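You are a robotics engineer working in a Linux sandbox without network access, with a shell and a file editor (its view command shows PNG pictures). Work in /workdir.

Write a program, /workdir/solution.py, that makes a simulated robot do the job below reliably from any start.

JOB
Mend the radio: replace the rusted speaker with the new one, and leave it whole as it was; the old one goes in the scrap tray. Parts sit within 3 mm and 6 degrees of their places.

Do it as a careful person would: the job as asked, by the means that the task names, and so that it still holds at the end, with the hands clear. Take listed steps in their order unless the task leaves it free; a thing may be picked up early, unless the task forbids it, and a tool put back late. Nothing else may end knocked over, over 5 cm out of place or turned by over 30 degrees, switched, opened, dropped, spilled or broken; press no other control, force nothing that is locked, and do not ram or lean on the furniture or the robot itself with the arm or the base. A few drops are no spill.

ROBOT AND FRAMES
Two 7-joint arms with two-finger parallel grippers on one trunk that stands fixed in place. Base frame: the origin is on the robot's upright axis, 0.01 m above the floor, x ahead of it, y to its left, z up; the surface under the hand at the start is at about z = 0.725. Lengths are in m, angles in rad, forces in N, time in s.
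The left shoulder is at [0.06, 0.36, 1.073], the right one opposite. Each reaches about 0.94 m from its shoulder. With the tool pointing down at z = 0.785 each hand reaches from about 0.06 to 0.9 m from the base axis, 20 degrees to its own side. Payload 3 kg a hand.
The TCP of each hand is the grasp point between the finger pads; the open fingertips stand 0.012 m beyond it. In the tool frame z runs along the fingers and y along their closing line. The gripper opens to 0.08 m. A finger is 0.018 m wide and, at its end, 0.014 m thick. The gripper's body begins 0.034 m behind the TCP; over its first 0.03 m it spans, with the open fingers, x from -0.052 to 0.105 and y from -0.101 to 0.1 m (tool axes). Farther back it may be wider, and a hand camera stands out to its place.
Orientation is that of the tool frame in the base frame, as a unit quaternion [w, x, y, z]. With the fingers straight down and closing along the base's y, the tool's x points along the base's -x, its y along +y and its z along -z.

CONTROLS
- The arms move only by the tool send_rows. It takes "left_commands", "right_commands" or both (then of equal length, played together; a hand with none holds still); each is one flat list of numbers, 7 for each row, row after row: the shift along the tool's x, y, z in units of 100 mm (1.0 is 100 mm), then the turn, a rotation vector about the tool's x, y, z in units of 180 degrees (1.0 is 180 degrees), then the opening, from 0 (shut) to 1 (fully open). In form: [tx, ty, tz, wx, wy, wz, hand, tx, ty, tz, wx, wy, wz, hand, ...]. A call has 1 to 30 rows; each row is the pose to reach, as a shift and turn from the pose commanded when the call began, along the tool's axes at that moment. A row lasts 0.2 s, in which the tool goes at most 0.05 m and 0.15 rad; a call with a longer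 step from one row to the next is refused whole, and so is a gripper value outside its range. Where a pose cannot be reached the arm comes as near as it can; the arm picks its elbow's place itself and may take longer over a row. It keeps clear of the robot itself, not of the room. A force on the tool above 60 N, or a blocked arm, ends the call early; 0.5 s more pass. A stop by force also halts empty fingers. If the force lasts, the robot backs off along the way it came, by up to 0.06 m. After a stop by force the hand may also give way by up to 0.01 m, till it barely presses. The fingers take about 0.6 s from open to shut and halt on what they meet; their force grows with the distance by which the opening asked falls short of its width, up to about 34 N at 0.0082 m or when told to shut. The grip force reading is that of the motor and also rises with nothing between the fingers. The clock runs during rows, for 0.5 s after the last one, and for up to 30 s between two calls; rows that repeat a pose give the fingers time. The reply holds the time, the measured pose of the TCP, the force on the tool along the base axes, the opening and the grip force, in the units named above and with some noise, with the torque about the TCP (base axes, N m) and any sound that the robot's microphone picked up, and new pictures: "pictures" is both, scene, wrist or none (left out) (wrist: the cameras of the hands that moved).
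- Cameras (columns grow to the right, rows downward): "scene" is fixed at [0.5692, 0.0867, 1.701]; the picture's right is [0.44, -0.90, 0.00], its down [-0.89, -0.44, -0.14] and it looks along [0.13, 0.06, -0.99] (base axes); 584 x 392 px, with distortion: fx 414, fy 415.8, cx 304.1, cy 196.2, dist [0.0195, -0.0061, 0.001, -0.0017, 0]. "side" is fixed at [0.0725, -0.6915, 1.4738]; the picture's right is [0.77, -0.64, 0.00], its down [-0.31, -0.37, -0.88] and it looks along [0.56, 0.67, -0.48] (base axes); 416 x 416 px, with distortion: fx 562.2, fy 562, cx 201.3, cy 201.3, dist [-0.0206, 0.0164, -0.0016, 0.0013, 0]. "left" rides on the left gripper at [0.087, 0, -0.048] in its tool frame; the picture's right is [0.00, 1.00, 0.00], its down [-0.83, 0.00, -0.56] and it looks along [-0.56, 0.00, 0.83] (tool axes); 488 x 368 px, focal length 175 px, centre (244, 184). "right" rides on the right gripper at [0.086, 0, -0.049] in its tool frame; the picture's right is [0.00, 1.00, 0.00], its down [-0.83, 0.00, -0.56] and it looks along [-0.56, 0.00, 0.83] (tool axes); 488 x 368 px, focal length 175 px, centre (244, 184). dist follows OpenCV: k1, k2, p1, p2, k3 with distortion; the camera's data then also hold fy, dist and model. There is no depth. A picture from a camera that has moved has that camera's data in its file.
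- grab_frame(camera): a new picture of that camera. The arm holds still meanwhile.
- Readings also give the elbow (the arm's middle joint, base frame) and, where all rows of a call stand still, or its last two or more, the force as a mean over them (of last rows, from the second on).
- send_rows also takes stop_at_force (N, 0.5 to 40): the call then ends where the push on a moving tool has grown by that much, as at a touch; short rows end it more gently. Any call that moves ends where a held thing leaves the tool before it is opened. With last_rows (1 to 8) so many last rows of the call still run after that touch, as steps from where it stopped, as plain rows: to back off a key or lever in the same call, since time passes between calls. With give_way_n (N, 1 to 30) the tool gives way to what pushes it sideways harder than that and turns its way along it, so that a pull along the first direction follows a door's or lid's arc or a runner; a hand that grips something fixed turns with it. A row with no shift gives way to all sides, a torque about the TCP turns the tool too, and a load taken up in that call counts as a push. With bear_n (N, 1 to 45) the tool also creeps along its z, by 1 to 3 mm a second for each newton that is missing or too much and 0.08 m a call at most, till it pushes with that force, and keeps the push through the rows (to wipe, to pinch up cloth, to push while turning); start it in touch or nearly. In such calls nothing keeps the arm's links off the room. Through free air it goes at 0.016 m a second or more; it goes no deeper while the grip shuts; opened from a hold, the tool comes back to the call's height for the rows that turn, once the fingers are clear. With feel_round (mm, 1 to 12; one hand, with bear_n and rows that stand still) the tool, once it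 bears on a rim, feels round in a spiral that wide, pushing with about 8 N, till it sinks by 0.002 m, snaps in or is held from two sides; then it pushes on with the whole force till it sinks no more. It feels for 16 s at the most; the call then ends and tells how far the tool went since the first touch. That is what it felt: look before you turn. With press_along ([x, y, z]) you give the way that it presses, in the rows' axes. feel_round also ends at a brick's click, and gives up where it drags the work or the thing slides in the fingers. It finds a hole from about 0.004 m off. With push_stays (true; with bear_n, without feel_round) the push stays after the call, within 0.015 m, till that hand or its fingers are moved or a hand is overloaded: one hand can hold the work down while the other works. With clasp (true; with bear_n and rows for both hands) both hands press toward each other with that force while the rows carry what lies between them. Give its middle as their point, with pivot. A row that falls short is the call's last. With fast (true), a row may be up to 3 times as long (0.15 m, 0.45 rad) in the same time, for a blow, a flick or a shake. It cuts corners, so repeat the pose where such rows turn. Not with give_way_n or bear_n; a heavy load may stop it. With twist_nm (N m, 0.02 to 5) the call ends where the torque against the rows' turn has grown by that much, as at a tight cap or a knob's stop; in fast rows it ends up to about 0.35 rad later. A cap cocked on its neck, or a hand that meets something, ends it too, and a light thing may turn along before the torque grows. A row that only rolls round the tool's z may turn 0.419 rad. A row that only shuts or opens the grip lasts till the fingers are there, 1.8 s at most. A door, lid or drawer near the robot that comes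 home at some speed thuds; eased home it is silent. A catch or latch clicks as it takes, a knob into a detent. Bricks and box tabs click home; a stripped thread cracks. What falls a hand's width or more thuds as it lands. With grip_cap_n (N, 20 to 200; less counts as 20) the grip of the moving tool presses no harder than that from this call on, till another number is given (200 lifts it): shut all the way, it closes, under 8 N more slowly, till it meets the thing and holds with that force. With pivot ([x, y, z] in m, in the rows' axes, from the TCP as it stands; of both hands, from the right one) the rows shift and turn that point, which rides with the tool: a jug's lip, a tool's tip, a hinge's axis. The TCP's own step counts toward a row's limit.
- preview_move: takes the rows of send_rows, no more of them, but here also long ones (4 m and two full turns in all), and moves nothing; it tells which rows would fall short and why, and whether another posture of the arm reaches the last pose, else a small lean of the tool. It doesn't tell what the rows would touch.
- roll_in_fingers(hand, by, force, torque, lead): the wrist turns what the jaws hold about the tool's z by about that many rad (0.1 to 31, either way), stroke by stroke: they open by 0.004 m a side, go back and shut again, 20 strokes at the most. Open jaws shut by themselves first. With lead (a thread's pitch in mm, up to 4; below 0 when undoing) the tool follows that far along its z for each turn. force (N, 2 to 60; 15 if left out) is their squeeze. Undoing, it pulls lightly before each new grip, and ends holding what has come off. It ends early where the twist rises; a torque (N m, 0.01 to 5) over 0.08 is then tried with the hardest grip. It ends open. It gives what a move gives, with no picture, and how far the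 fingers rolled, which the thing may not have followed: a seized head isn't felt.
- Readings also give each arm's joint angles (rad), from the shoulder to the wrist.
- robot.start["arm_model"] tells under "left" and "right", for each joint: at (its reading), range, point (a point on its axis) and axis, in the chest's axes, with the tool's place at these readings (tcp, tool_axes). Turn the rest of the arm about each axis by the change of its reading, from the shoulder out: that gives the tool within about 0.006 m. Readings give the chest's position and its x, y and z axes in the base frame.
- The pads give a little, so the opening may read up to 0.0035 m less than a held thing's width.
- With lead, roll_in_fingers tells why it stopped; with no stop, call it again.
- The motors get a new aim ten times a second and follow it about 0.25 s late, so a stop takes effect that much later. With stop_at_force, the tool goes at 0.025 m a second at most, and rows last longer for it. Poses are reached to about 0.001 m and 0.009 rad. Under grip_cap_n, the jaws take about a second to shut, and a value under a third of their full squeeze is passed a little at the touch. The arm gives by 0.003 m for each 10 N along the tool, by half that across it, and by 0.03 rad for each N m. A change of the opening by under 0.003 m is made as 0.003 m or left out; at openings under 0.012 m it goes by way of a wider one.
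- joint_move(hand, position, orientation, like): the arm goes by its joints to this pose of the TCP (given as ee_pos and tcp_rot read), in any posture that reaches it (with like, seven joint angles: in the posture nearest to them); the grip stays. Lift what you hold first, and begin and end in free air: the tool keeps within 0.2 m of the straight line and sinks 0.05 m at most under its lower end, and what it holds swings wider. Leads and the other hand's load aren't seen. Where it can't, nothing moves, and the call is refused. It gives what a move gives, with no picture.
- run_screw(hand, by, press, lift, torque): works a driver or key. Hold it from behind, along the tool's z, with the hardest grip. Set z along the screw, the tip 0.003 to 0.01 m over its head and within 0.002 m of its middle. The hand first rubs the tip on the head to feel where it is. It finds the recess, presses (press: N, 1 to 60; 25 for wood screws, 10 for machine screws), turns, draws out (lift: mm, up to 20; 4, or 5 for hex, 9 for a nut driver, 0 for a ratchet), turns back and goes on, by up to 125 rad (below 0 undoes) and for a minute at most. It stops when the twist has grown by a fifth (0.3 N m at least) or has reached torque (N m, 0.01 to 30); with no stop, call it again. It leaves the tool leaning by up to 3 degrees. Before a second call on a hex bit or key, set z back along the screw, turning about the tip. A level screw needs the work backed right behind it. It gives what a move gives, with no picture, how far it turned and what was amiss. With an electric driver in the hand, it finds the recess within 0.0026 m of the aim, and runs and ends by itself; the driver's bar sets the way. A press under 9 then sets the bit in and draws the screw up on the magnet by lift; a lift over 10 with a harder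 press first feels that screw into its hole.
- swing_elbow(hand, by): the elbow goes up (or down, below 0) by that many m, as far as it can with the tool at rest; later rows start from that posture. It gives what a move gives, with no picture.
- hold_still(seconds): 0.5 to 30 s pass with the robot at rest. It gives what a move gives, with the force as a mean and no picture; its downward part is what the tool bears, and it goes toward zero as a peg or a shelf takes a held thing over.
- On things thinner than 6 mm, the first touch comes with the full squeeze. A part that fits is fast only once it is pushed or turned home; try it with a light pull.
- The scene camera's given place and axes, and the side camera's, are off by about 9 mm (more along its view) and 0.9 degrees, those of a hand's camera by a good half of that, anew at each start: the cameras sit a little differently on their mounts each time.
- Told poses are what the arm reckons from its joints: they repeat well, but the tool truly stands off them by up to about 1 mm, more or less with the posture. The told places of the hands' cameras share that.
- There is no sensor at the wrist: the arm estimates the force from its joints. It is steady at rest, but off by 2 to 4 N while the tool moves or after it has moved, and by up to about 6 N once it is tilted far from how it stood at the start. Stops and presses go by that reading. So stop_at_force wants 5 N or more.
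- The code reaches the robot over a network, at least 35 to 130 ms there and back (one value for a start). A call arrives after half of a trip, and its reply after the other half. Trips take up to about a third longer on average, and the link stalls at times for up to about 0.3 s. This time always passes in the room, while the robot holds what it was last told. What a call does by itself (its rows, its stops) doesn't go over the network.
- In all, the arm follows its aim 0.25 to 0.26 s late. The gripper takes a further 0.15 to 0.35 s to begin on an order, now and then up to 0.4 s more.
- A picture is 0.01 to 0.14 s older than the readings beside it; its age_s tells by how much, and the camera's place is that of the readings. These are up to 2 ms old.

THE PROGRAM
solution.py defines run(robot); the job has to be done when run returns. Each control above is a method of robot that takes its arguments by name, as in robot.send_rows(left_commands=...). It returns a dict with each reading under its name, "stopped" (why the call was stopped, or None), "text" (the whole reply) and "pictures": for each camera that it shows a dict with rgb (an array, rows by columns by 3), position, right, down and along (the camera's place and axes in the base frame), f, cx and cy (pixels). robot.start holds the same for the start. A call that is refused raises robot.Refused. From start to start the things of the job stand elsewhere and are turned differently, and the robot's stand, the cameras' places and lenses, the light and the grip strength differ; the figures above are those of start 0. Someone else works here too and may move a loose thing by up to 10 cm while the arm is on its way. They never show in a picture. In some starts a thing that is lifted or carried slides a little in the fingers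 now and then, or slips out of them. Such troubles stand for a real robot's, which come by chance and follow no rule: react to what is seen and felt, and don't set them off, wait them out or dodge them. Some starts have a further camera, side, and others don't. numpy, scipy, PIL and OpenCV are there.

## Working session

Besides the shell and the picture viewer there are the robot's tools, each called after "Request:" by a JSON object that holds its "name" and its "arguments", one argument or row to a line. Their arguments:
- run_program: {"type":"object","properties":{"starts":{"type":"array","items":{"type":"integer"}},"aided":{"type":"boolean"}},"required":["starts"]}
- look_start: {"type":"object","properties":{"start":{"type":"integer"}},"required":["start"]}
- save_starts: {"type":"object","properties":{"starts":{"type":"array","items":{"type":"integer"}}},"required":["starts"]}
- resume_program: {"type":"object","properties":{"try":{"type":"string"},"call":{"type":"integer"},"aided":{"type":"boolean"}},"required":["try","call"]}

Start 0 reads:
time: 0.0
left_ee_pos: [0.5716, 0.3863, 1.0535]
left_tcp_rot: [0.0, 0.001, 1.0, 0.0]
left_wrist_force: [0.0, 0.0, 0.0]
left_ft_torque: [0.0, 0.0, 0.0]
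left_grip_width: 0.08
left_gripper_force: 0.0
left_joint angles: [-0.042, -0.086, -0.01, 2.217, -0.002, 1.011, -0.052]
left_elbow: [0.1149, 0.363, 1.3949]
right_ee_pos: [0.6564, -0.2156, 1.0877]
right_tcp_rot: [0.001, 0.001, 1.0, 0.001]
right_wrist_force: [0.0, 0.0, 0.0]
right_ft_torque: [0.0, 0.0, 0.0]
right_grip_width: 0.08
right_gripper_force: 0.1
right_joint angles: [0.161, 0.187, 0.084, 1.785, -0.014, 1.169, 0.25]
right_elbow: [0.1961, -0.3309, 1.368]
chest position: [0.0001, 0.0, 1.0728]
chest axes: [[1.0, -0.0001, 0.0], [0.0001, 1.0, 0.0], [0.0, 0.0, 1.0]]
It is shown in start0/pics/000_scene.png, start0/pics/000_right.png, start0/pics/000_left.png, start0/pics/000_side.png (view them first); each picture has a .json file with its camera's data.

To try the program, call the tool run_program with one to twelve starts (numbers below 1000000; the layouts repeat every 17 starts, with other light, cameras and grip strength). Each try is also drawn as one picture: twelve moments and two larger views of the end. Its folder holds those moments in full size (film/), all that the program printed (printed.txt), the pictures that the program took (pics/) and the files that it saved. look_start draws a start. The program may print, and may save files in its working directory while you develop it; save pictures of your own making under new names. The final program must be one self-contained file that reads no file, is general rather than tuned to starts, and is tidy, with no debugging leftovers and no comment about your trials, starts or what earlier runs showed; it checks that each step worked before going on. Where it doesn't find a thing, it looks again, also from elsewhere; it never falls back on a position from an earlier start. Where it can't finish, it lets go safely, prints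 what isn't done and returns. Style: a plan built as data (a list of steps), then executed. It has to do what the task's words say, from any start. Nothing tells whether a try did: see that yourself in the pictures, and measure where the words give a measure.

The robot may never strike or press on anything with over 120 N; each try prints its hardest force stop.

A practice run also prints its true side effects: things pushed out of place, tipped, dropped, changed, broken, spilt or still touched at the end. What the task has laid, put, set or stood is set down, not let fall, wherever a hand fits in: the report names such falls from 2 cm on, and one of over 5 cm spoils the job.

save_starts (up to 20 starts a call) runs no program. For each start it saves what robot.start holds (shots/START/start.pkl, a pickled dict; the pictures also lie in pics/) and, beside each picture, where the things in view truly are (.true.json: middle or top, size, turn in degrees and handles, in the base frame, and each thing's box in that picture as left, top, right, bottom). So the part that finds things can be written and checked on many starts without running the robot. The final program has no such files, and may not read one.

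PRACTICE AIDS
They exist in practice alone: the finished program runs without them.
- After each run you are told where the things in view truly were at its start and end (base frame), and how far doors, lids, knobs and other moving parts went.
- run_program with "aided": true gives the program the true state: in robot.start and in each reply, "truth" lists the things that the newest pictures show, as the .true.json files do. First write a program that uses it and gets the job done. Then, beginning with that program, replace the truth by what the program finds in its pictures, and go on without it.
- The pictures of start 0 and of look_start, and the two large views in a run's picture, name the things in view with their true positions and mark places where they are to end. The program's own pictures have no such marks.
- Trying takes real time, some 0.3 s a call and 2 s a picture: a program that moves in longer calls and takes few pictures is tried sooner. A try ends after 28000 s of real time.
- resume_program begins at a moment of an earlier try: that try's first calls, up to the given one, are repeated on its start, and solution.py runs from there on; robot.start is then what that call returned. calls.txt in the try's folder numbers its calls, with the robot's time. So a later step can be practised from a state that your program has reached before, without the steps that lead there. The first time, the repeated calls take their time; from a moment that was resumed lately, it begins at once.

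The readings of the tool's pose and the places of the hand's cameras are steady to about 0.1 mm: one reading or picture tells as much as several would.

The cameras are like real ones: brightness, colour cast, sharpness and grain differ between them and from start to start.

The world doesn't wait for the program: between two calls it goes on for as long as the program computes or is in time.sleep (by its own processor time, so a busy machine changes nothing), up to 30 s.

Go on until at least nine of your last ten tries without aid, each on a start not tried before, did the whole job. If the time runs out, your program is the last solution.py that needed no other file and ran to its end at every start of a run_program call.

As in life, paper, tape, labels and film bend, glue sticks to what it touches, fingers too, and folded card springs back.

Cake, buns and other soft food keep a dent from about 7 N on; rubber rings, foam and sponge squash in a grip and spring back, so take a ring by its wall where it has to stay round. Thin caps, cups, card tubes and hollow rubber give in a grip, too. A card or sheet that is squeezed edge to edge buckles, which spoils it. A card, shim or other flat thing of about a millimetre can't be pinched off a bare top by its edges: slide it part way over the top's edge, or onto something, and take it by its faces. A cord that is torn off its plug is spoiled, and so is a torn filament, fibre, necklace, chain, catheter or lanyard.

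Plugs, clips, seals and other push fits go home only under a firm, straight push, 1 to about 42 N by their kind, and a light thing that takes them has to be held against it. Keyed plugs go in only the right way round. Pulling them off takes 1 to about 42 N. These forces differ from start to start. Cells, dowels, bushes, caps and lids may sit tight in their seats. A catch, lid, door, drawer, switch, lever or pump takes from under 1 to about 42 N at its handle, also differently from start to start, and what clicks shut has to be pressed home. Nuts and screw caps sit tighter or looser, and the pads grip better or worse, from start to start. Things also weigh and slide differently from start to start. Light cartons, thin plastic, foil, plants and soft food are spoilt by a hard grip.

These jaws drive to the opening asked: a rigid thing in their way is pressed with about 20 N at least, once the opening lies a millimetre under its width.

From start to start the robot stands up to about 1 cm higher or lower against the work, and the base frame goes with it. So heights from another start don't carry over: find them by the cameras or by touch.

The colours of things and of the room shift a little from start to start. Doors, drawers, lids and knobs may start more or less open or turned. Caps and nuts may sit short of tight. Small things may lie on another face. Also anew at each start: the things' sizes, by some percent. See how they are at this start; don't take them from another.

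```bash
cd /workdir; ls -laR . | head -50; cat start0/pics/*.json; nproc; free -g; python3 -c "import cv2, scipy, numpy; print(cv2.__version__, scipy.__version__, numpy.__version__)"; pip list 2>/dev/null
```

```text
.:
total 16
drwxr-xr-x  4 agent agent 4096 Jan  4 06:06 .
drwxr-xr-x 22 root  root  4096 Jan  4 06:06 ..
drwxr-xr-x  2 agent agent 4096 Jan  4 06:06 pics
drwxr-xr-x  3 agent agent 4096 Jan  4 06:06 start0

./pics:
total 8
drwxr-xr-x 2 agent agent 4096 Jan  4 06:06 .
drwxr-xr-x 4 agent agent 4096 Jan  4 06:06 ..

./start0:
total 12
drwxr-xr-x 3 agent agent 4096 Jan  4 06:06 .
drwxr-xr-x 4 agent agent 4096 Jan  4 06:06 ..
drwxr-xr-x 2 agent agent 4096 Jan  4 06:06 pics

./start0/pics:
total 1164
drwxr-xr-x 2 agent agent   4096 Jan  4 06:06 .
drwxr-xr-x 3 agent agent   4096 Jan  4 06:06 ..
-rw-r--r-- 1 agent agent    193 Jan  1  1970 000_left.json
-rw-r--r-- 1 agent agent 265773 Jan  1  1970 000_left.png
-rw-r--r-- 1 agent agent    194 Jan  1  1970 000_right.json
-rw-r--r-- 1 agent agent 257672 Jan  1  1970 000_right.png
-rw-r--r-- 1 agent agent    275 Jan  1  1970 000_scene.json
-rw-r--r-- 1 agent agent 392983 Jan  1  1970 000_scene.png
-rw-r--r-- 1 agent agent    277 Jan  1  1970 000_side.json
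-rw-r--r-- 1 agent agent 248361 Jan  1  1970 000_side.png
{"position": [0.484, 0.3851, 1.1011], "right": [0.001, 1.0, 0.0003], "down": [0.8277, -0.001, 0.5613], "along": [0.5613, -0.0003, -0.8277], "f": 175.4, "cx": 244.0, "cy": 184.0, "age_s": 0.039}{"position": [0.57, -0.2158, 1.1362], "right": [0.0023, 1.0, 0.0023], "down": [0.8265, -0.0031, 0.5629], "along": [0.5629, 0.0006, -0.8265], "f": 175.4, "cx": 244.0, "cy": 184.0, "age_s": 0.043}{"position": [0.5692, 0.0867, 1.701], "right": [0.4401, -0.8979, 0.0], "down": [-0.8888, -0.4356, -0.1427], "along": [0.1281, 0.0628, -0.9898], "f": 414.0, "cx": 304.1, "cy": 196.2, "fy": 415.8, "dist": [0.0195, -0.0061, 0.001, -0.0017, 0], "model": "radial", "age_s": 0.024}{"position": [0.0725, -0.6915, 1.4738], "right": [0.7667, -0.642, 0.0], "down": [-0.3071, -0.3667, -0.8782], "along": [0.5638, 0.6733, -0.4783], "f": 562.2, "cx": 201.3, "cy": 201.3, "fy": 562.0, "dist": [-0.0206, 0.0164, -0.0016, 0.0013, 0], "model": "radial", "age_s": 0.028}2
               total        used        free      shared  buff/cache   available
Mem:               3           0           3           0           0           3
Swap:              0           0           0
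4.12.0 1.16.1 2.3.5
```

View /workdir/start0/pics/000_scene.png

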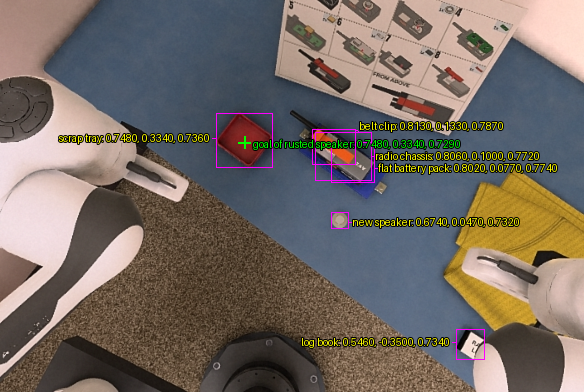

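View /workdir/start0/pics/000_right.png

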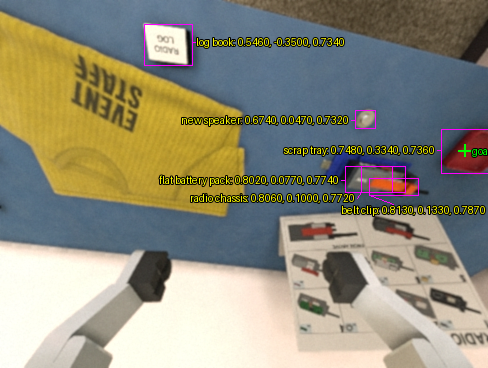

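View /workdir/start0/pics/000_left.png

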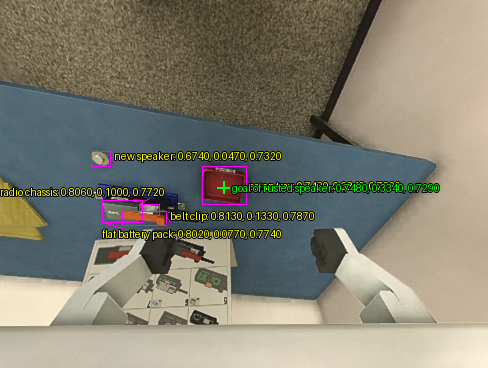

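View /workdir/start0/pics/000_side.png

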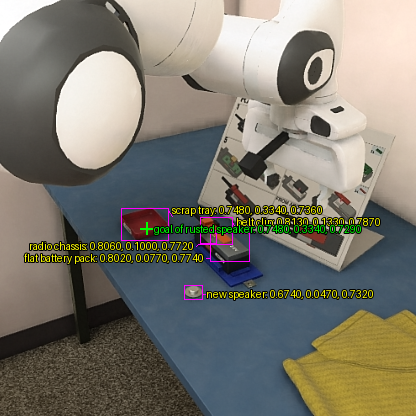

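Request:
{"name": "save_starts", "arguments": {
  "starts": [0,1,2,3,4,5,6,7,8,9,10,11,12,13,14,15,16]
}}

```text
shots/0: start.pkl, pics/000_scene.true.json, pics/000_right.true.json, pics/000_left.true.json, pics/000_side.true.json
shots/1: start.pkl, pics/000_scene.true.json, pics/000_right.true.json, pics/000_left.true.json, pics/000_side.true.json
shots/2: start.pkl, pics/000_scene.true.json, pics/000_right.true.json, pics/000_left.true.json, pics/000_side.true.json
shots/3: start.pkl, pics/000_scene.true.json, pics/000_right.true.json, pics/000_left.true.json, pics/000_side.true.json
shots/4: start.pkl, pics/000_scene.true.json, pics/000_right.true.json, pics/000_left.true.json, pics/000_side.true.json
shots/5: start.pkl, pics/000_scene.true.json, pics/000_right.true.json, pics/000_left.true.json, pics/000_side.true.json
shots/6: start.pkl, pics/000_scene.true.json, pics/000_right.true.json, pics/000_left.true.json, pics/000_side.true.json
shots/7: start.pkl, pics/000_scene.true.json, pics/000_right.true.json, pics/000_left.true.json, pics/000_side.true.json
shots/8: start.pkl, pics/000_scene.true.json, pics/000_right.true.json, pics/000_left.true.json, pics/000_side.true.json
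shots/9: start.pkl, pics/000_scene.true.json, pics/000_right.true.json, pics/000_left.true.json, pics/000_side.true.json
shots/10: start.pkl, pics/000_scene.true.json, pics/000_right.true.json, pics/000_left.true.json, pics/000_side.true.json
shots/11: start.pkl, pics/000_scene.true.json, pics/000_right.true.json, pics/000_left.true.json, pics/000_side.true.json
shots/12: start.pkl, pics/000_scene.true.json, pics/000_right.true.json, pics/000_left.true.json, pics/000_side.true.json
shots/13: start.pkl, pics/000_scene.true.json, pics/000_right.true.json, pics/000_left.true.json, pics/000_side.true.json
shots/14: start.pkl, pics/000_scene.true.json, pics/000_right.true.json, pics/000_left.true.json, pics/000_side.true.json
shots/15: start.pkl, pics/000_scene.true.json, pics/000_right.true.json, pics/000_left.true.json, pics/000_side.true.json
shots/16: start.pkl, pics/000_scene.true.json, pics/000_right.true.json, pics/000_left.true.json, pics/000_side.true.json
```

```bash
cd /workdir; ls shots/0 shots/0/pics; for f in shots/0/pics/*.true.json; do echo $f; cat $f; echo; done; python3 -c "
import pickle
s=pickle.load(open('shots/0/start.pkl','rb'))
for k,v in s.items():
    if k=='pictures':
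        for c,p in v.items(): print(c,{a:(b.shape if a=='rgb' else b) for a,b in p.items()})
    else: print(k,v)
"
```

```text
shots/0:
pics
start.pkl

shots/0/pics:
000_left.json
000_left.png
000_left.true.json
000_right.json
000_right.png
000_right.true.json
000_scene.json
000_scene.png
000_scene.true.json
000_side.json
000_side.png
000_side.true.json
shots/0/pics/000_left.true.json
{"time_s": 0.0, "things": [{"name": "new speaker", "centre": [0.674, 0.047, 0.732], "size": [0.038, 0.038, 0.012], "yaw": -121.0, "tilt": 0, "foot_top_z": [0.725, 0.738], "box": [91, 151, 110, 166]}, {"name": "radio chassis", "centre": [0.806, 0.1, 0.772], "size": [0.128, 0.054, 0.019], "yaw": -100.0, "tilt": 0, "foot_top_z": [0.763, 0.781], "box": [139, 204, 159, 215]}, {"name": "flat battery pack", "centre": [0.802, 0.077, 0.774], "size": [0.082, 0.054, 0.016], "yaw": -100.0, "tilt": 0, "foot_top_z": [0.765, 0.782], "box": [102, 200, 142, 222]}, {"name": "belt clip", "centre": [0.813, 0.133, 0.787], "size": [0.104, 0.025, 0.011], "yaw": -100.0, "tilt": 0, "foot_top_z": [0.782, 0.793], "box": [122, 211, 166, 225]}, {"name": "scrap tray", "top": [0.748, 0.334, 0.729], "size": [0.098, 0.087], "yaw": -100.0}, {"name": "scrap tray", "centre": [0.748, 0.334, 0.736], "size": [0.104, 0.093, 0.021], "yaw": -100.0, "tilt": 0, "foot_top_z": [0.725, 0.747], "box": [202, 166, 246, 204]}, {"name": "log book", "centre": [0.546, -0.35, 0.734], "size": [0.072, 0.048, 0.017], "yaw": -96.0, "tilt": 0, "foot_top_z": [0.725, 0.742]}]}
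shots/0/pics/000_right.true.json
{"time_s": 0.0, "things": [{"name": "new speaker", "centre": [0.674, 0.047, 0.732], "size": [0.038, 0.038, 0.012], "yaw": -121.0, "tilt": 0, "foot_top_z": [0.725, 0.738], "box": [355, 110, 375, 128]}, {"name": "radio chassis", "centre": [0.806, 0.1, 0.772], "size": [0.128, 0.054, 0.019], "yaw": -100.0, "tilt": 0, "foot_top_z": [0.763, 0.781], "box": [361, 166, 405, 192]}, {"name": "flat battery pack", "centre": [0.802, 0.077, 0.774], "size": [0.082, 0.054, 0.016], "yaw": -100.0, "tilt": 0, "foot_top_z": [0.765, 0.782], "box": [345, 166, 392, 192]}, {"name": "belt clip", "centre": [0.813, 0.133, 0.787], "size": [0.104, 0.025, 0.011], "yaw": -100.0, "tilt": 0, "foot_top_z": [0.782, 0.793], "box": [369, 178, 418, 195]}, {"name": "scrap tray", "top": [0.748, 0.334, 0.729], "size": [0.098, 0.087], "yaw": -100.0}, {"name": "scrap tray", "centre": [0.748, 0.334, 0.736], "size": [0.104, 0.093, 0.021], "yaw": -100.0, "tilt": 0, "foot_top_z": [0.725, 0.747], "box": [441, 129, 488, 173]}, {"name": "log book", "centre": [0.546, -0.35, 0.734], "size": [0.072, 0.048, 0.017], "yaw": -96.0, "tilt": 0, "foot_top_z": [0.725, 0.742], "box": [144, 24, 192, 65]}]}
shots/0/pics/000_scene.true.json
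{"time_s": 0.0, "things": [{"name": "new speaker", "centre": [0.674, 0.047, 0.732], "size": [0.038, 0.038, 0.012], "yaw": -121.0, "tilt": 0, "foot_top_z": [0.725, 0.738], "box": [331, 212, 348, 228]}, {"name": "radio chassis", "centre": [0.806, 0.1, 0.772], "size": [0.128, 0.054, 0.019], "yaw": -100.0, "tilt": 0, "foot_top_z": [0.763, 0.781], "box": [315, 132, 371, 180]}, {"name": "flat battery pack", "centre": [0.802, 0.077, 0.774], "size": [0.082, 0.054, 0.016], "yaw": -100.0, "tilt": 0, "foot_top_z": [0.765, 0.782], "box": [331, 142, 374, 182]}, {"name": "belt clip", "centre": [0.813, 0.133, 0.787], "size": [0.104, 0.025, 0.011], "yaw": -100.0, "tilt": 0, "foot_top_z": [0.782, 0.793], "box": [312, 129, 355, 164]}, {"name": "scrap tray", "top": [0.748, 0.334, 0.729], "size": [0.098, 0.087], "yaw": -100.0}, {"name": "scrap tray", "centre": [0.748, 0.334, 0.736], "size": [0.104, 0.093, 0.021], "yaw": -100.0, "tilt": 0, "foot_top_z": [0.725, 0.747], "box": [216, 113, 272, 167]}, {"name": "log book", "centre": [0.546, -0.35, 0.734], "size": [0.072, 0.048, 0.017], "yaw": -96.0, "tilt": 0, "foot_top_z": [0.725, 0.742], "box": [456, 329, 484, 359]}]}
shots/0/pics/000_side.true.json
{"time_s": 0.0, "things": [{"name": "new speaker", "centre": [0.674, 0.047, 0.732], "size": [0.038, 0.038, 0.012], "yaw": -121.0, "tilt": 0, "foot_top_z": [0.725, 0.738], "box": [184, 285, 202, 299]}, {"name": "radio chassis", "centre": [0.806, 0.1, 0.772], "size": [0.128, 0.054, 0.019], "yaw": -100.0, "tilt": 0, "foot_top_z": [0.763, 0.781], "box": [200, 230, 216, 243]}, {"name": "flat battery pack", "centre": [0.802, 0.077, 0.774], "size": [0.082, 0.054, 0.016], "yaw": -100.0, "tilt": 0, "foot_top_z": [0.765, 0.782], "box": [210, 233, 249, 261]}, {"name": "belt clip", "centre": [0.813, 0.133, 0.787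], "size": [0.104, 0.025, 0.011], "yaw": -100.0, "tilt": 0, "foot_top_z": [0.782, 0.793], "box": [200, 217, 232, 244]}, {"name": "scrap tray", "top": [0.748, 0.334, 0.729], "size": [0.098, 0.087], "yaw": -100.0}, {"name": "scrap tray", "centre": [0.748, 0.334, 0.736], "size": [0.104, 0.093, 0.021], "yaw": -100.0, "tilt": 0, "foot_top_z": [0.725, 0.747], "box": [121, 208, 168, 240]}, {"name": "log book", "centre": [0.546, -0.35, 0.734], "size": [0.072, 0.048, 0.017], "yaw": -96.0, "tilt": 0, "foot_top_z": [0.725, 0.742]}]}
stopped None
text time: 0.0
left_ee_pos: [0.5716, 0.3863, 1.0535]
left_tcp_rot: [0.0, 0.001, 1.0, 0.0]
left_wrist_force: [0.0, 0.0, 0.0]
left_ft_torque: [0.0, 0.0, 0.0]
left_grip_width: 0.08
left_gripper_force: 0.0
left_joint angles: [-0.042, -0.086, -0.01, 2.217, -0.002, 1.011, -0.052]
left_elbow: [0.1149, 0.363, 1.3949]
right_ee_pos: [0.6564, -0.2156, 1.0877]
right_tcp_rot: [0.001, 0.001, 1.0, 0.001]
right_wrist_force: [0.0, 0.0, 0.0]
right_ft_torque: [0.0, 0.0, 0.0]
right_grip_width: 0.08
right_gripper_force: 0.1
right_joint angles: [0.161, 0.187, 0.084, 1.785, -0.014, 1.169, 0.25]
right_elbow: [0.1961, -0.3309, 1.368]
chest position: [0.0001, 0.0, 1.0728]
chest axes: [[1.0, -0.0001, 0.0], [0.0001, 1.0, 0.0], [0.0, 0.0, 1.0]]
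time 0.0
left_ee_pos [0.5716, 0.3863, 1.0535]
left_tcp_rot [0.0, 0.001, 1.0, 0.0]
left_wrist_force [0.0, 0.0, 0.0]
left_ft_torque [0.0, 0.0, 0.0]
left_grip_width 0.08
left_gripper_force 0.0
left_joint angles [-0.042, -0.086, -0.01, 2.217, -0.002, 1.011, -0.052]
left_elbow [0.1149, 0.363, 1.3949]
right_ee_pos [0.6564, -0.2156, 1.0877]
right_tcp_rot [0.001, 0.001, 1.0, 0.001]
right_wrist_force [0.0, 0.0, 0.0]
right_ft_torque [0.0, 0.0, 0.0]
right_grip_width 0.08
right_gripper_force 0.1
right_joint angles [0.161, 0.187, 0.084, 1.785, -0.014, 1.169, 0.25]
right_elbow [0.1961, -0.3309, 1.368]
chest position [0.0001, 0.0, 1.0728]
chest axes [[1.0, -0.0001, 0.0], [0.0001, 1.0, 0.0], [0.0, 0.0, 1.0]]
scene {'position': array([0.5692, 0.0867, 1.701 ]), 'right': array([ 0.4401, -0.8979,  0.    ]), 'down': array([-0.8888, -0.4356, -0.1427]), 'along': array([ 0.1281,  0.0628, -0.9898]), 'f': 414.0, 'cx': 304.1, 'cy': 196.2, 'fy': 415.8, 'dist': array([ 0.0195, -0.0061,  0.001 , -0.0017,  0.    ]), 'model': 'radial', 'age_s': 0.024, 'rgb': (392, 584, 3)}
right {'position': array([ 0.57  , -0.2158,  1.1362]), 'right': array([0.0023, 1.    , 0.0023]), 'down': array([ 0.8265, -0.0031,  0.5629]), 'along': array([ 5.629e-01,  6.000e-04, -8.265e-01]), 'f': 175.4, 'cx': 244.0, 'cy': 184.0, 'age_s': 0.043, 'rgb': (368, 488, 3)}
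left {'position': array([0.484 , 0.3851, 1.1011]), 'right': array([1.e-03, 1.e+00, 3.e-04]), 'down': array([ 0.8277, -0.001 ,  0.5613]), 'along': array([ 5.613e-01, -3.000e-04, -8.277e-01]), 'f': 175.4, 'cx': 244.0, 'cy': 184.0, 'age_s': 0.039, 'rgb': (368, 488, 3)}
side {'position': array([ 0.0725, -0.6915,  1.4738]), 'right': array([ 0.7667, -0.642 ,  0.    ]), 'down': array([-0.3071, -0.3667, -0.8782]), 'along': array([ 0.5638,  0.6733, -0.4783]), 'f': 562.2, 'cx': 201.3, 'cy': 201.3, 'fy': 562.0, 'dist': array([-0.0206,  0.0164, -0.0016,  0.0013,  0.    ]), 'model': 'radial', 'age_s': 0.028, 'rgb': (416, 416, 3)}
arm_model {'left': {'at': [-0.04189, -0.0857, -0.0096, 2.21727, -0.00105, 1.01089, -0.05201], 'range': [[-2.86234, 2.86234], [-1.72788, 1.72788], [-2.86234, 2.86234], [0.10472, 3.03687], [-2.86234, 2.86234], [-0.57596, 3.12414], [-3.64774, 2.07694]], 'point': [[0.06, 0.36, 0.0], [0.06, 0.36, 0.0], [0.033, 0.3589, 0.3148], [0.1151, 0.3631, 0.3219], [0.4837, 0.3819, 0.1876], [0.4837, 0.3819, 0.1876], [0.5715, 0.3864, 0.0805]], 'axis': [[0.0, 0.0, -1.0], [-0.0418, 0.9991, 0.0], [0.0855, 0.0036, -0.9963], [-0.0514, 0.9987, -0.0008], [-0.8458, -0.0431, 0.5318], [-0.0508, 0.9987, 0.0001], [0.0008, -0.0001, 1.0]], 'slides': [False, False, False, False, False, False, False], 'tcp': [0.5714, 0.3864, -0.0195], 'tool_axes': [[-1.0, 0.0011, 0.0008], [0.0011, 1.0, 0.0001], [-0.0008, 0.0001, -1.0]]}, 'right': {'at': [0.15987, 0.1864, 0.08325, 1.7853, -0.01449, 1.16867, 0.24941], 'range': [[-2.86234, 2.86234], [-1.72788, 1.72788], [-2.86234, 2.86234], [0.10472, 3.03687], [-2.86234, 2.86234], [-0.57596, 3.12414], [-3.64774, 2.07694]], 'point': [[0.06, -0.36, 0.0], [0.06, -0.36, 0.0], [0.1178, -0.3507, 0.3105], [0.1965, -0.331, 0.2953], [0.5708, -0.2376, 0.2216], [0.5708, -0.2376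, 0.2216], [0.6562, -0.2158, 0.1148]], 'axis': [[0.0, 0.0, 1.0], [-0.1592, 0.9872, 0.0], [0.183, 0.0295, 0.9827], [-0.2393, 0.9708, 0.0154], [0.8927, 0.2263, -0.3897], [-0.2449, 0.9696, 0.002], [0.0012, 0.0024, -1.0]], 'slides': [False, False, False, False, False, False, False], 'tcp': [0.6564, -0.2155, 0.0148], 'tool_axes': [[-1.0, 0.0021, -0.0012], [0.0021, 1.0, 0.0024], [0.0012, 0.0024, -1.0]]}}
```

```bash
cd /workdir; mkdir -p tmp; cat > tools.py <<'E'
import pickle, json, numpy as np, cv2, glob
def start(n): return pickle.load(open(f'/workdir/shots/{n}/start.pkl','rb'))
def truth(n):
    out={}
    for f in glob.glob(f'/workdir/shots/{n}/pics/*.true.json'):
        for t in json.load(open(f))['things']:
            if 'centre' in t: out[t['name']]=t
    return out
def save(p,rgb): cv2.imwrite(p,cv2.cvtColor(np.ascontiguousarray(rgb),cv2.COLOR_RGB2BGR))
def load(p): return cv2.cvtColor(cv2.imread(p),cv2.COLOR_BGR2RGB)
def up(im,k): return cv2.resize(im,None,fx=k,fy=k,interpolation=cv2.INTER_CUBIC)
def grid(ims,cols):
    h=max(i.shape[0] for i in ims); w=max(i.shape[1] for i in ims)
    rows=(len(ims)+cols-1)//cols
    G=np.zeros((rows*h,cols*w,3),np.uint8)
    for k,i in enumerate(ims):
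        r,c=divmod(k,cols); G[r*h:r*h+i.shape[0],c*w:c*w+i.shape[1]]=i
    return G
E
python3 -c "
from tools import *
for n in range(17):
    s=start(n);print(n,list(s['pictures']),s['left_ee_pos'],s['right_ee_pos'],np.round(s['pictures']['scene']['position'],2))
    for k,t in truth(n).items(): print('   ',k,t['centre'],t['size'],t['yaw'],t['tilt'])
save('tmp/a.png',grid([start(n)['pictures']['scene']['rgb'] for n in range(9)],3))
save('tmp/b.png',grid([start(n)['pictures']['scene']['rgb'] for n in range(9,17)],3))
"
```

```text
0 ['scene', 'right', 'left', 'side'] [0.5716, 0.3863, 1.0535] [0.6564, -0.2156, 1.0877] [0.57 0.09 1.7 ]
    new speaker [0.674, 0.047, 0.732] [0.038, 0.038, 0.012] -121.0 0
    radio chassis [0.806, 0.1, 0.772] [0.128, 0.054, 0.019] -100.0 0
    flat battery pack [0.802, 0.077, 0.774] [0.082, 0.054, 0.016] -100.0 0
    belt clip [0.813, 0.133, 0.787] [0.104, 0.025, 0.011] -100.0 0
    scrap tray [0.748, 0.334, 0.736] [0.104, 0.093, 0.021] -100.0 0
    log book [0.546, -0.35, 0.734] [0.072, 0.048, 0.017] -96.0 0
1 ['scene', 'right', 'left', 'side'] [0.442, 0.2839, 1.0062] [0.6256, -0.1661, 1.0791] [ 0.56 -0.06  1.68]
    new speaker [0.667, 0.008, 0.735] [0.037, 0.037, 0.012] -93.0 0
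    radio chassis [0.81, 0.151, 0.775] [0.126, 0.053, 0.018] -96.0 0
    flat battery pack [0.808, 0.129, 0.776] [0.08, 0.053, 0.016] -96.0 0
    belt clip [0.813, 0.184, 0.79] [0.102, 0.024, 0.011] -96.0 0
    log book [0.587, -0.319, 0.738] [0.079, 0.053, 0.018] -92.0 0
    scrap tray [0.733, 0.38, 0.741] [0.109, 0.091, 0.023] -96.0 0
2 ['scene', 'right', 'left', 'side'] [0.6168, 0.3305, 1.0315] [0.5133, -0.1185, 1.0061] [ 0.39 -0.09  1.98]
    new speaker [0.824, -0.044, 0.743] [0.039, 0.039, 0.013] -110.0 0
    radio chassis [0.807, 0.122, 0.784] [0.132, 0.056, 0.019] -99.0 0
    flat battery pack [0.803, 0.098, 0.786] [0.084, 0.055, 0.017] -99.0 0
    belt clip [0.812, 0.156, 0.8] [0.108, 0.025, 0.012] -99.0 0
    scrap tray [0.742, 0.355, 0.747] [0.114, 0.089, 0.022] -99.0 0
    log book [0.558, -0.335, 0.745] [0.074, 0.05, 0.017] -95.0 0
    radio housing [0.814, 0.173, 0.773] [0.241, 0.064, 0.057] -99.0 0
3 ['scene', 'right', 'left', 'side'] [0.5096, 0.2903, 1.0258] [0.5335, -0.1095, 1.0219] [ 0.69 -0.    1.69]
    new speaker [0.706, -0.091, 0.734] [0.04, 0.04, 0.013] -126.0 0
    radio chassis [0.815, 0.115, 0.776] [0.135, 0.057, 0.02] -98.0 0
    flat battery pack [0.811, 0.091, 0.778] [0.086, 0.057, 0.017] -98.0 0
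    belt clip [0.82, 0.15, 0.793] [0.11, 0.026, 0.012] -98.0 0
    log book [0.57, -0.344, 0.737] [0.077, 0.051, 0.018] -94.0 0
    scrap tray [0.748, 0.347, 0.739] [0.117, 0.086, 0.022] -98.0 0
    radio housing [0.821, 0.167, 0.765] [0.246, 0.066, 0.058] -98.0 0
4 ['scene', 'right', 'left', 'side'] [0.5253, 0.3779, 1.0117] [0.5464, -0.1296, 1.0172] [0.48 0.13 1.76]
    new speaker [0.659, 0.029, 0.749] [0.041, 0.041, 0.013] -80.0 0
    radio chassis [0.808, 0.168, 0.793] [0.139, 0.058, 0.02] -96.0 0
    flat battery pack [0.805, 0.143, 0.794] [0.088, 0.058, 0.017] -96.0 0
    belt clip [0.811, 0.203, 0.809] [0.113, 0.027, 0.012] -96.0 0
    log book [0.584, -0.302, 0.751] [0.08, 0.053, 0.017] -92.0 0
    scrap tray [0.73, 0.397, 0.754] [0.113, 0.083, 0.024] -96.0 0
    radio housing [0.812, 0.221, 0.78] [0.252, 0.067, 0.06] -96.0 0
5 ['scene', 'right', 'left', 'side'] [0.4681, 0.3745, 1.0122] [0.485, -0.018, 1.081] [0.6  0.37 1.72]
    new speaker [0.68, -0.02, 0.74] [0.041, 0.041, 0.013] -125.0 0
    radio chassis [0.784, 0.223, 0.783] [0.137, 0.058, 0.02] -93.0 0
    flat battery pack [0.783, 0.198, 0.785] [0.087, 0.057, 0.017] -93.0 0
    belt clip [0.785, 0.258, 0.799] [0.112, 0.026, 0.012] -93.0 0
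    scrap tray [0.693, 0.447, 0.744] [0.119, 0.091, 0.022] -93.0 0
    radio housing [0.785, 0.276, 0.771] [0.25, 0.067, 0.059] -93.0 0
    log book [0.588, -0.259, 0.742] [0.072, 0.048, 0.018] -89.0 0
6 ['scene', 'right', 'left', 'side'] [0.3909, 0.3743, 1.0169] [0.4057, -0.0601, 1.0859] [0.76 0.27 1.81]
    new speaker [0.673, 0.032, 0.736] [0.04, 0.04, 0.013] -96.0 0
    radio chassis [0.81, 0.239, 0.778] [0.135, 0.057, 0.019] -91.0 0
    flat battery pack [0.81, 0.215, 0.78] [0.086, 0.056, 0.017] -91.0 0
    belt clip [0.811, 0.274, 0.795] [0.11, 0.026, 0.012] -91.0 0
    scrap tray [0.714, 0.461, 0.74] [0.117, 0.094, 0.021] -91.0 0
7 ['scene', 'right', 'left', 'side'] [0.4704, 0.4497, 1.0262] [0.5519, -0.0929, 1.0688] [0.36 0.37 2.02]
    new speaker [0.752, -0.012, 0.747] [0.042, 0.042, 0.014] -73.0 0
    radio chassis [0.812, 0.209, 0.792] [0.142, 0.06, 0.021] -92.0 0
    flat battery pack [0.811, 0.183, 0.793] [0.091, 0.06, 0.018] -92.0 0
    belt clip [0.813, 0.246, 0.809] [0.116, 0.027, 0.013] -92.0 0
    log book [0.62, -0.275, 0.748] [0.079, 0.053, 0.017] -88.0 0
    scrap tray [0.719, 0.432, 0.751] [0.113, 0.097, 0.023] -92.0 0
8 ['scene', 'right', 'left', 'side'] [0.581, 0.3455, 1.0417] [0.6336, -0.1252, 1.0146] [0.53 0.17 1.74]
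    new speaker [0.626, -0.054, 0.75] [0.041, 0.041, 0.013] -77.0 0
    radio chassis [0.792, 0.16, 0.793] [0.137, 0.058, 0.02] -97.0 0
    flat battery pack [0.79, 0.135, 0.794] [0.087, 0.057, 0.017] -97.0 0
    belt clip [0.797, 0.195, 0.809] [0.111, 0.026, 0.012] -97.0 0
    log book [0.562, -0.307, 0.752] [0.074, 0.05, 0.018] -93.0 0
    scrap tray [0.718, 0.39, 0.754] [0.103, 0.086, 0.021] -97.0 0
    radio housing [0.797, 0.213, 0.781] [0.249, 0.066, 0.059] -97.0 0Traceback (most recent call last):
  File "<string>", line 5, in <module>
    for k,t in truth(n).items(): print('   ',k,t['centre'],t['size'],t['yaw'],t['tilt'])
                                                           ~^^^^^^^^
KeyError: 'size'
```

View /workdir/tmp/a.png

```text
The path /workdir/tmp/a.png does not exist. Please provide a valid path.
```

View /workdir/tmp/b.png

```text
The path /workdir/tmp/b.png does not exist. Please provide a valid path.
```

```bash
cd /workdir; python3 -c "
from tools import *
for n in range(9,17):
    s=start(n);print(n,list(s['pictures']),s['left_ee_pos'],s['right_ee_pos'],np.round(s['pictures']['scene']['position'],2))
    for k,t in truth(n).items(): print('   ',k,t['centre'],t.get('size'),t.get('yaw'),t.get('tilt'), t if 'size' not in t else '')
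save('tmp/a.png',grid([start(n)['pictures']['scene']['rgb'] for n in range(9)],3))
save('tmp/b.png',grid([start(n)['pictures']['scene']['rgb'] for n in range(9,17)],3))
"
```

```text
9 ['scene', 'right', 'left', 'side'] [0.4658, 0.3618, 1.0335] [0.5408, -0.1445, 1.0811] [0.48 0.05 1.7 ]
    new speaker [0.715, -0.094, 0.747] [0.04, 0.04, 0.013] -84.0 0 
    radio chassis [0.816, 0.146, 0.79] [0.134, 0.057, 0.019] -98.0 0 
    flat battery pack [0.813, 0.122, 0.791] [0.085, 0.056, 0.017] -98.0 0 
    belt clip [0.821, 0.181, 0.806] [0.109, 0.026, 0.012] -98.0 0 
    log book [0.578, -0.316, 0.75] [0.078, 0.052, 0.017] -94.0 0 
    scrap tray [0.746, 0.377, 0.753] [0.118, 0.093, 0.023] -98.0 0 
10 ['scene', 'right', 'left', 'side'] [0.4389, 0.3754, 1.0626] [0.4804, -0.0664, 1.0219] [0.5  0.14 1.69]
    new speaker [0.637, 0.04, 0.731] [0.038, 0.038, 0.012] -89.0 0 
    radio chassis [0.79, 0.221, 0.772] [0.129, 0.054, 0.019] -93.0 0 
    flat battery pack [0.789, 0.198, 0.774] [0.082, 0.054, 0.016] -93.0 0 
    belt clip [0.792, 0.254, 0.788] [0.105, 0.025, 0.011] -93.0 0 
    log book [0.592, -0.26, 0.735] [0.073, 0.049, 0.019] -89.0 0 
    scrap tray [0.701, 0.446, 0.737] [0.108, 0.091, 0.022] -93.0 0 
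11 ['scene', 'right', 'left', 'side'] [0.5152, 0.4595, 1.0212] [0.5344, 0.0006, 1.0141] [0.67 0.81 1.59]
    new speaker [0.766, 0.021, 0.747] [0.04, 0.04, 0.013] -94.0 0 
    radio chassis [0.788, 0.271, 0.789] [0.136, 0.058, 0.02] -88.0 0 
    flat battery pack [0.789, 0.247, 0.791] [0.087, 0.057, 0.017] -88.0 0 
    belt clip [0.787, 0.306, 0.806] [0.111, 0.026, 0.012] -88.0 0 
    scrap tray [0.681, 0.488, 0.751] [0.117, 0.087, 0.023] -88.0 0 
    log book [0.629, -0.224, 0.75] [0.075, 0.05, 0.019] -84.0 0 
    radio housing [0.785, 0.324, 0.777] [0.248, 0.066, 0.059] -88.0 0 
12 ['scene', 'right', 'left', 'side'] [0.4548, 0.3082, 1.0038] [0.6211, -0.0148, 1.0112] [ 1.07 -0.    1.52]
    new speaker [0.651, 0.037, 0.742] [0.043, 0.043, 0.014] -125.0 0 
    radio chassis [0.79, 0.207, 0.787] [0.144, 0.061, 0.021] -92.0 0 
    flat battery pack [0.789, 0.181, 0.789] [0.092, 0.06, 0.018] -92.0 0 
    belt clip [0.791, 0.245, 0.805] [0.118, 0.028, 0.013] -92.0 0 
    log book [0.599, -0.277, 0.744] [0.071, 0.047, 0.018] -88.0 0 
    scrap tray [0.698, 0.431, 0.746] [0.106, 0.092, 0.021] -92.0 0 
    radio housing [0.791, 0.263, 0.775] [0.263, 0.07, 0.062] -92.0 0 
13 ['scene', 'right', 'left', 'side'] [0.5069, 0.4312, 1.0549] [0.4064, -0.0582, 1.0673] [0.29 0.08 2.05]
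    new speaker [0.861, -0.049, 0.738] [0.042, 0.042, 0.014] -109.0 0 
    radio chassis [0.822, 0.173, 0.782] [0.142, 0.06, 0.021] -96.0 0 
    flat battery pack [0.819, 0.148, 0.784] [0.091, 0.06, 0.018] -96.0 0 
    belt clip [0.826, 0.21, 0.8] [0.116, 0.027, 0.013] -96.0 0 
    scrap tray [0.746, 0.403, 0.742] [0.11, 0.084, 0.022] -96.0 0 
    log book [0.595, -0.295, 0.74] [0.072, 0.048, 0.018] -92.0 0 
14 ['scene', 'right', 'left', 'side'] [0.4936, 0.4309, 1.0906] [0.4801, -0.0699, 1.0457] [ 0.77 -0.39  1.48]
    new speaker [0.641, 0.07, 0.75] [0.043, 0.043, 0.014] -82.0 0 
    radio chassis [0.786, 0.219, 0.795] [0.144, 0.061, 0.021] -92.0 0 
    flat battery pack [0.785, 0.193, 0.797] [0.092, 0.06, 0.018] -92.0 0 
    belt clip [0.788, 0.256, 0.813] [0.117, 0.028, 0.013] -92.0 0 
    log book [0.593, -0.264, 0.752] [0.073, 0.048, 0.018] -88.0 0 
    scrap tray [0.695, 0.443, 0.755] [0.103, 0.084, 0.023] -92.0 0 
15 ['scene', 'right', 'left', 'side'] [0.4346, 0.3606, 1.0467] [0.6049, -0.1281, 1.0914] [0.53 0.28 1.73]
    new speaker [0.735, -0.078, 0.741] [0.038, 0.038, 0.012] -118.0 0 
    radio chassis [0.815, 0.149, 0.781] [0.129, 0.055, 0.019] -96.0 0 
    flat battery pack [0.813, 0.126, 0.783] [0.082, 0.054, 0.016] -96.0 0 
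    belt clip [0.819, 0.183, 0.797] [0.105, 0.025, 0.011] -96.0 0 
    log book [0.589, -0.319, 0.743] [0.07, 0.047, 0.018] -92.0 0 
    scrap tray [0.739, 0.379, 0.745] [0.102, 0.091, 0.021] -96.0 0 
16 ['scene', 'right', 'left', 'side'] [0.5134, 0.4752, 1.0047] [0.592, -0.0429, 1.0643] [0.44 0.41 1.67]
    new speaker [0.709, 0.021, 0.74] [0.042, 0.042, 0.014] -65.0 0 
    radio chassis [0.774, 0.254, 0.784] [0.141, 0.059, 0.02] -89.0 0 
    flat battery pack [0.774, 0.228, 0.786] [0.09, 0.059, 0.018] -89.0 0 
    belt clip [0.774, 0.29, 0.801] [0.115, 0.027, 0.012] -89.0 0 
    scrap tray [0.671, 0.472, 0.745] [0.113, 0.096, 0.023] -89.0 0 
    log book [0.605, -0.238, 0.741] [0.075, 0.05, 0.017] -85.0 0 
    radio housing [0.772, 0.308, 0.772] [0.256, 0.068, 0.061] -89.0 0 
```

View /workdir/tmp/a.png

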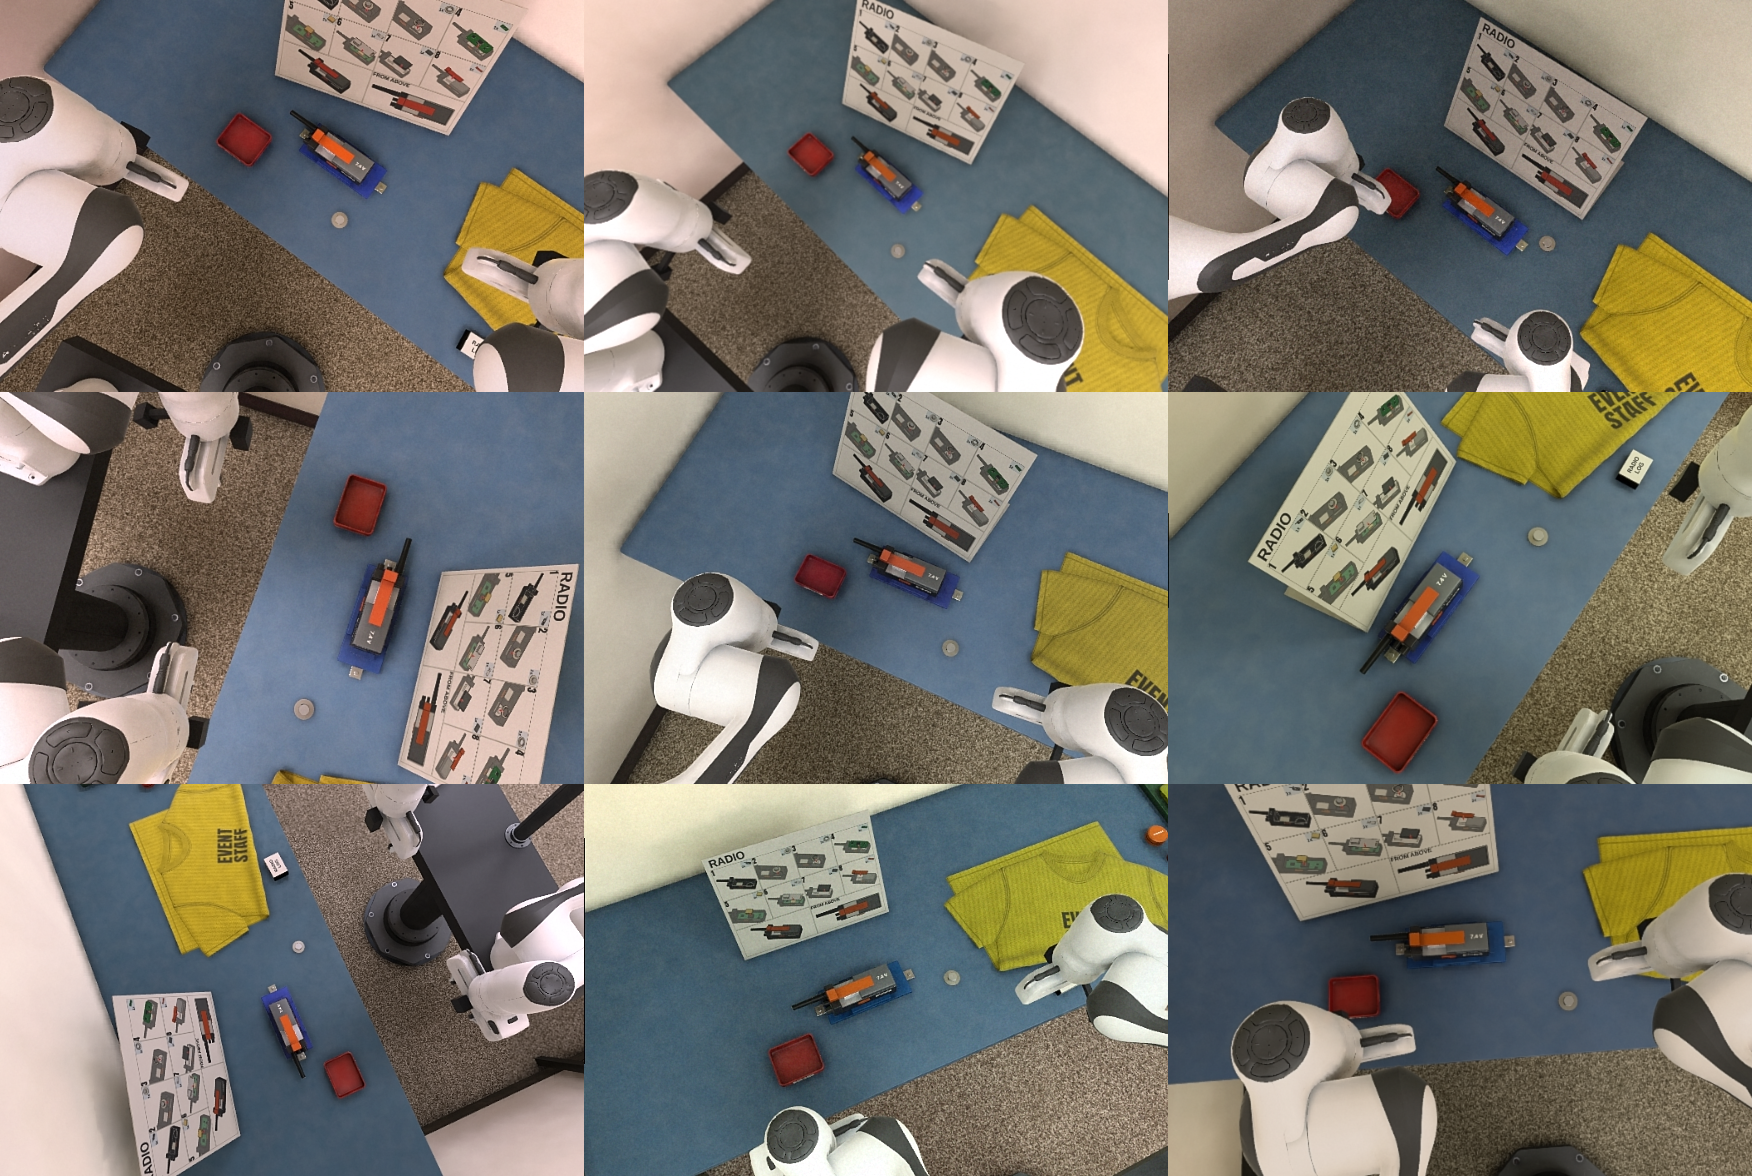

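View /workdir/tmp/b.png

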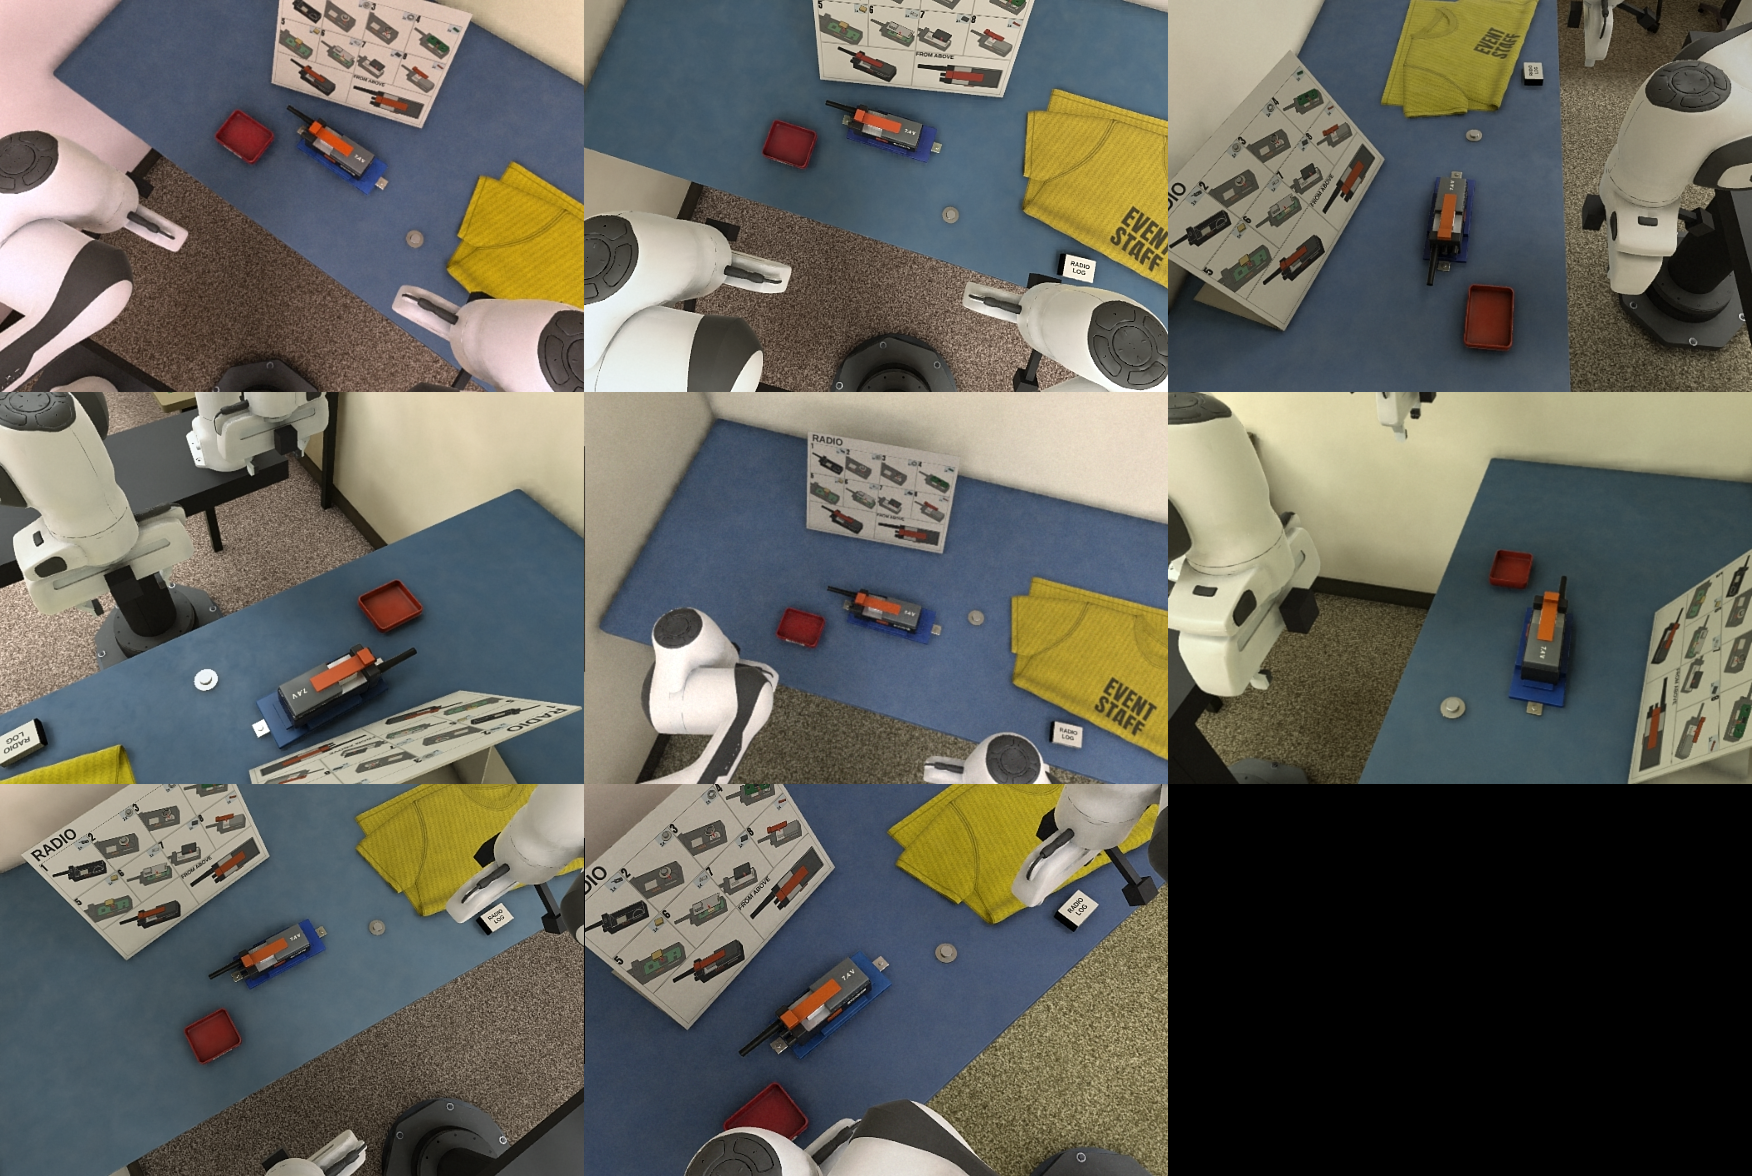

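```bash
cd /workdir; python3 -c "
from tools import *
ims=[]
for n in (0,5,8,10,14,12):
    s=start(n); ims.append(up(s['pictures']['side']['rgb'],1.5))
save('tmp/a.png',grid(ims,3))
s=start(5); save('tmp/b.png',up(s['pictures']['scene']['rgb'][0:300,60:360],4))
"
```

```text
(no output)
```

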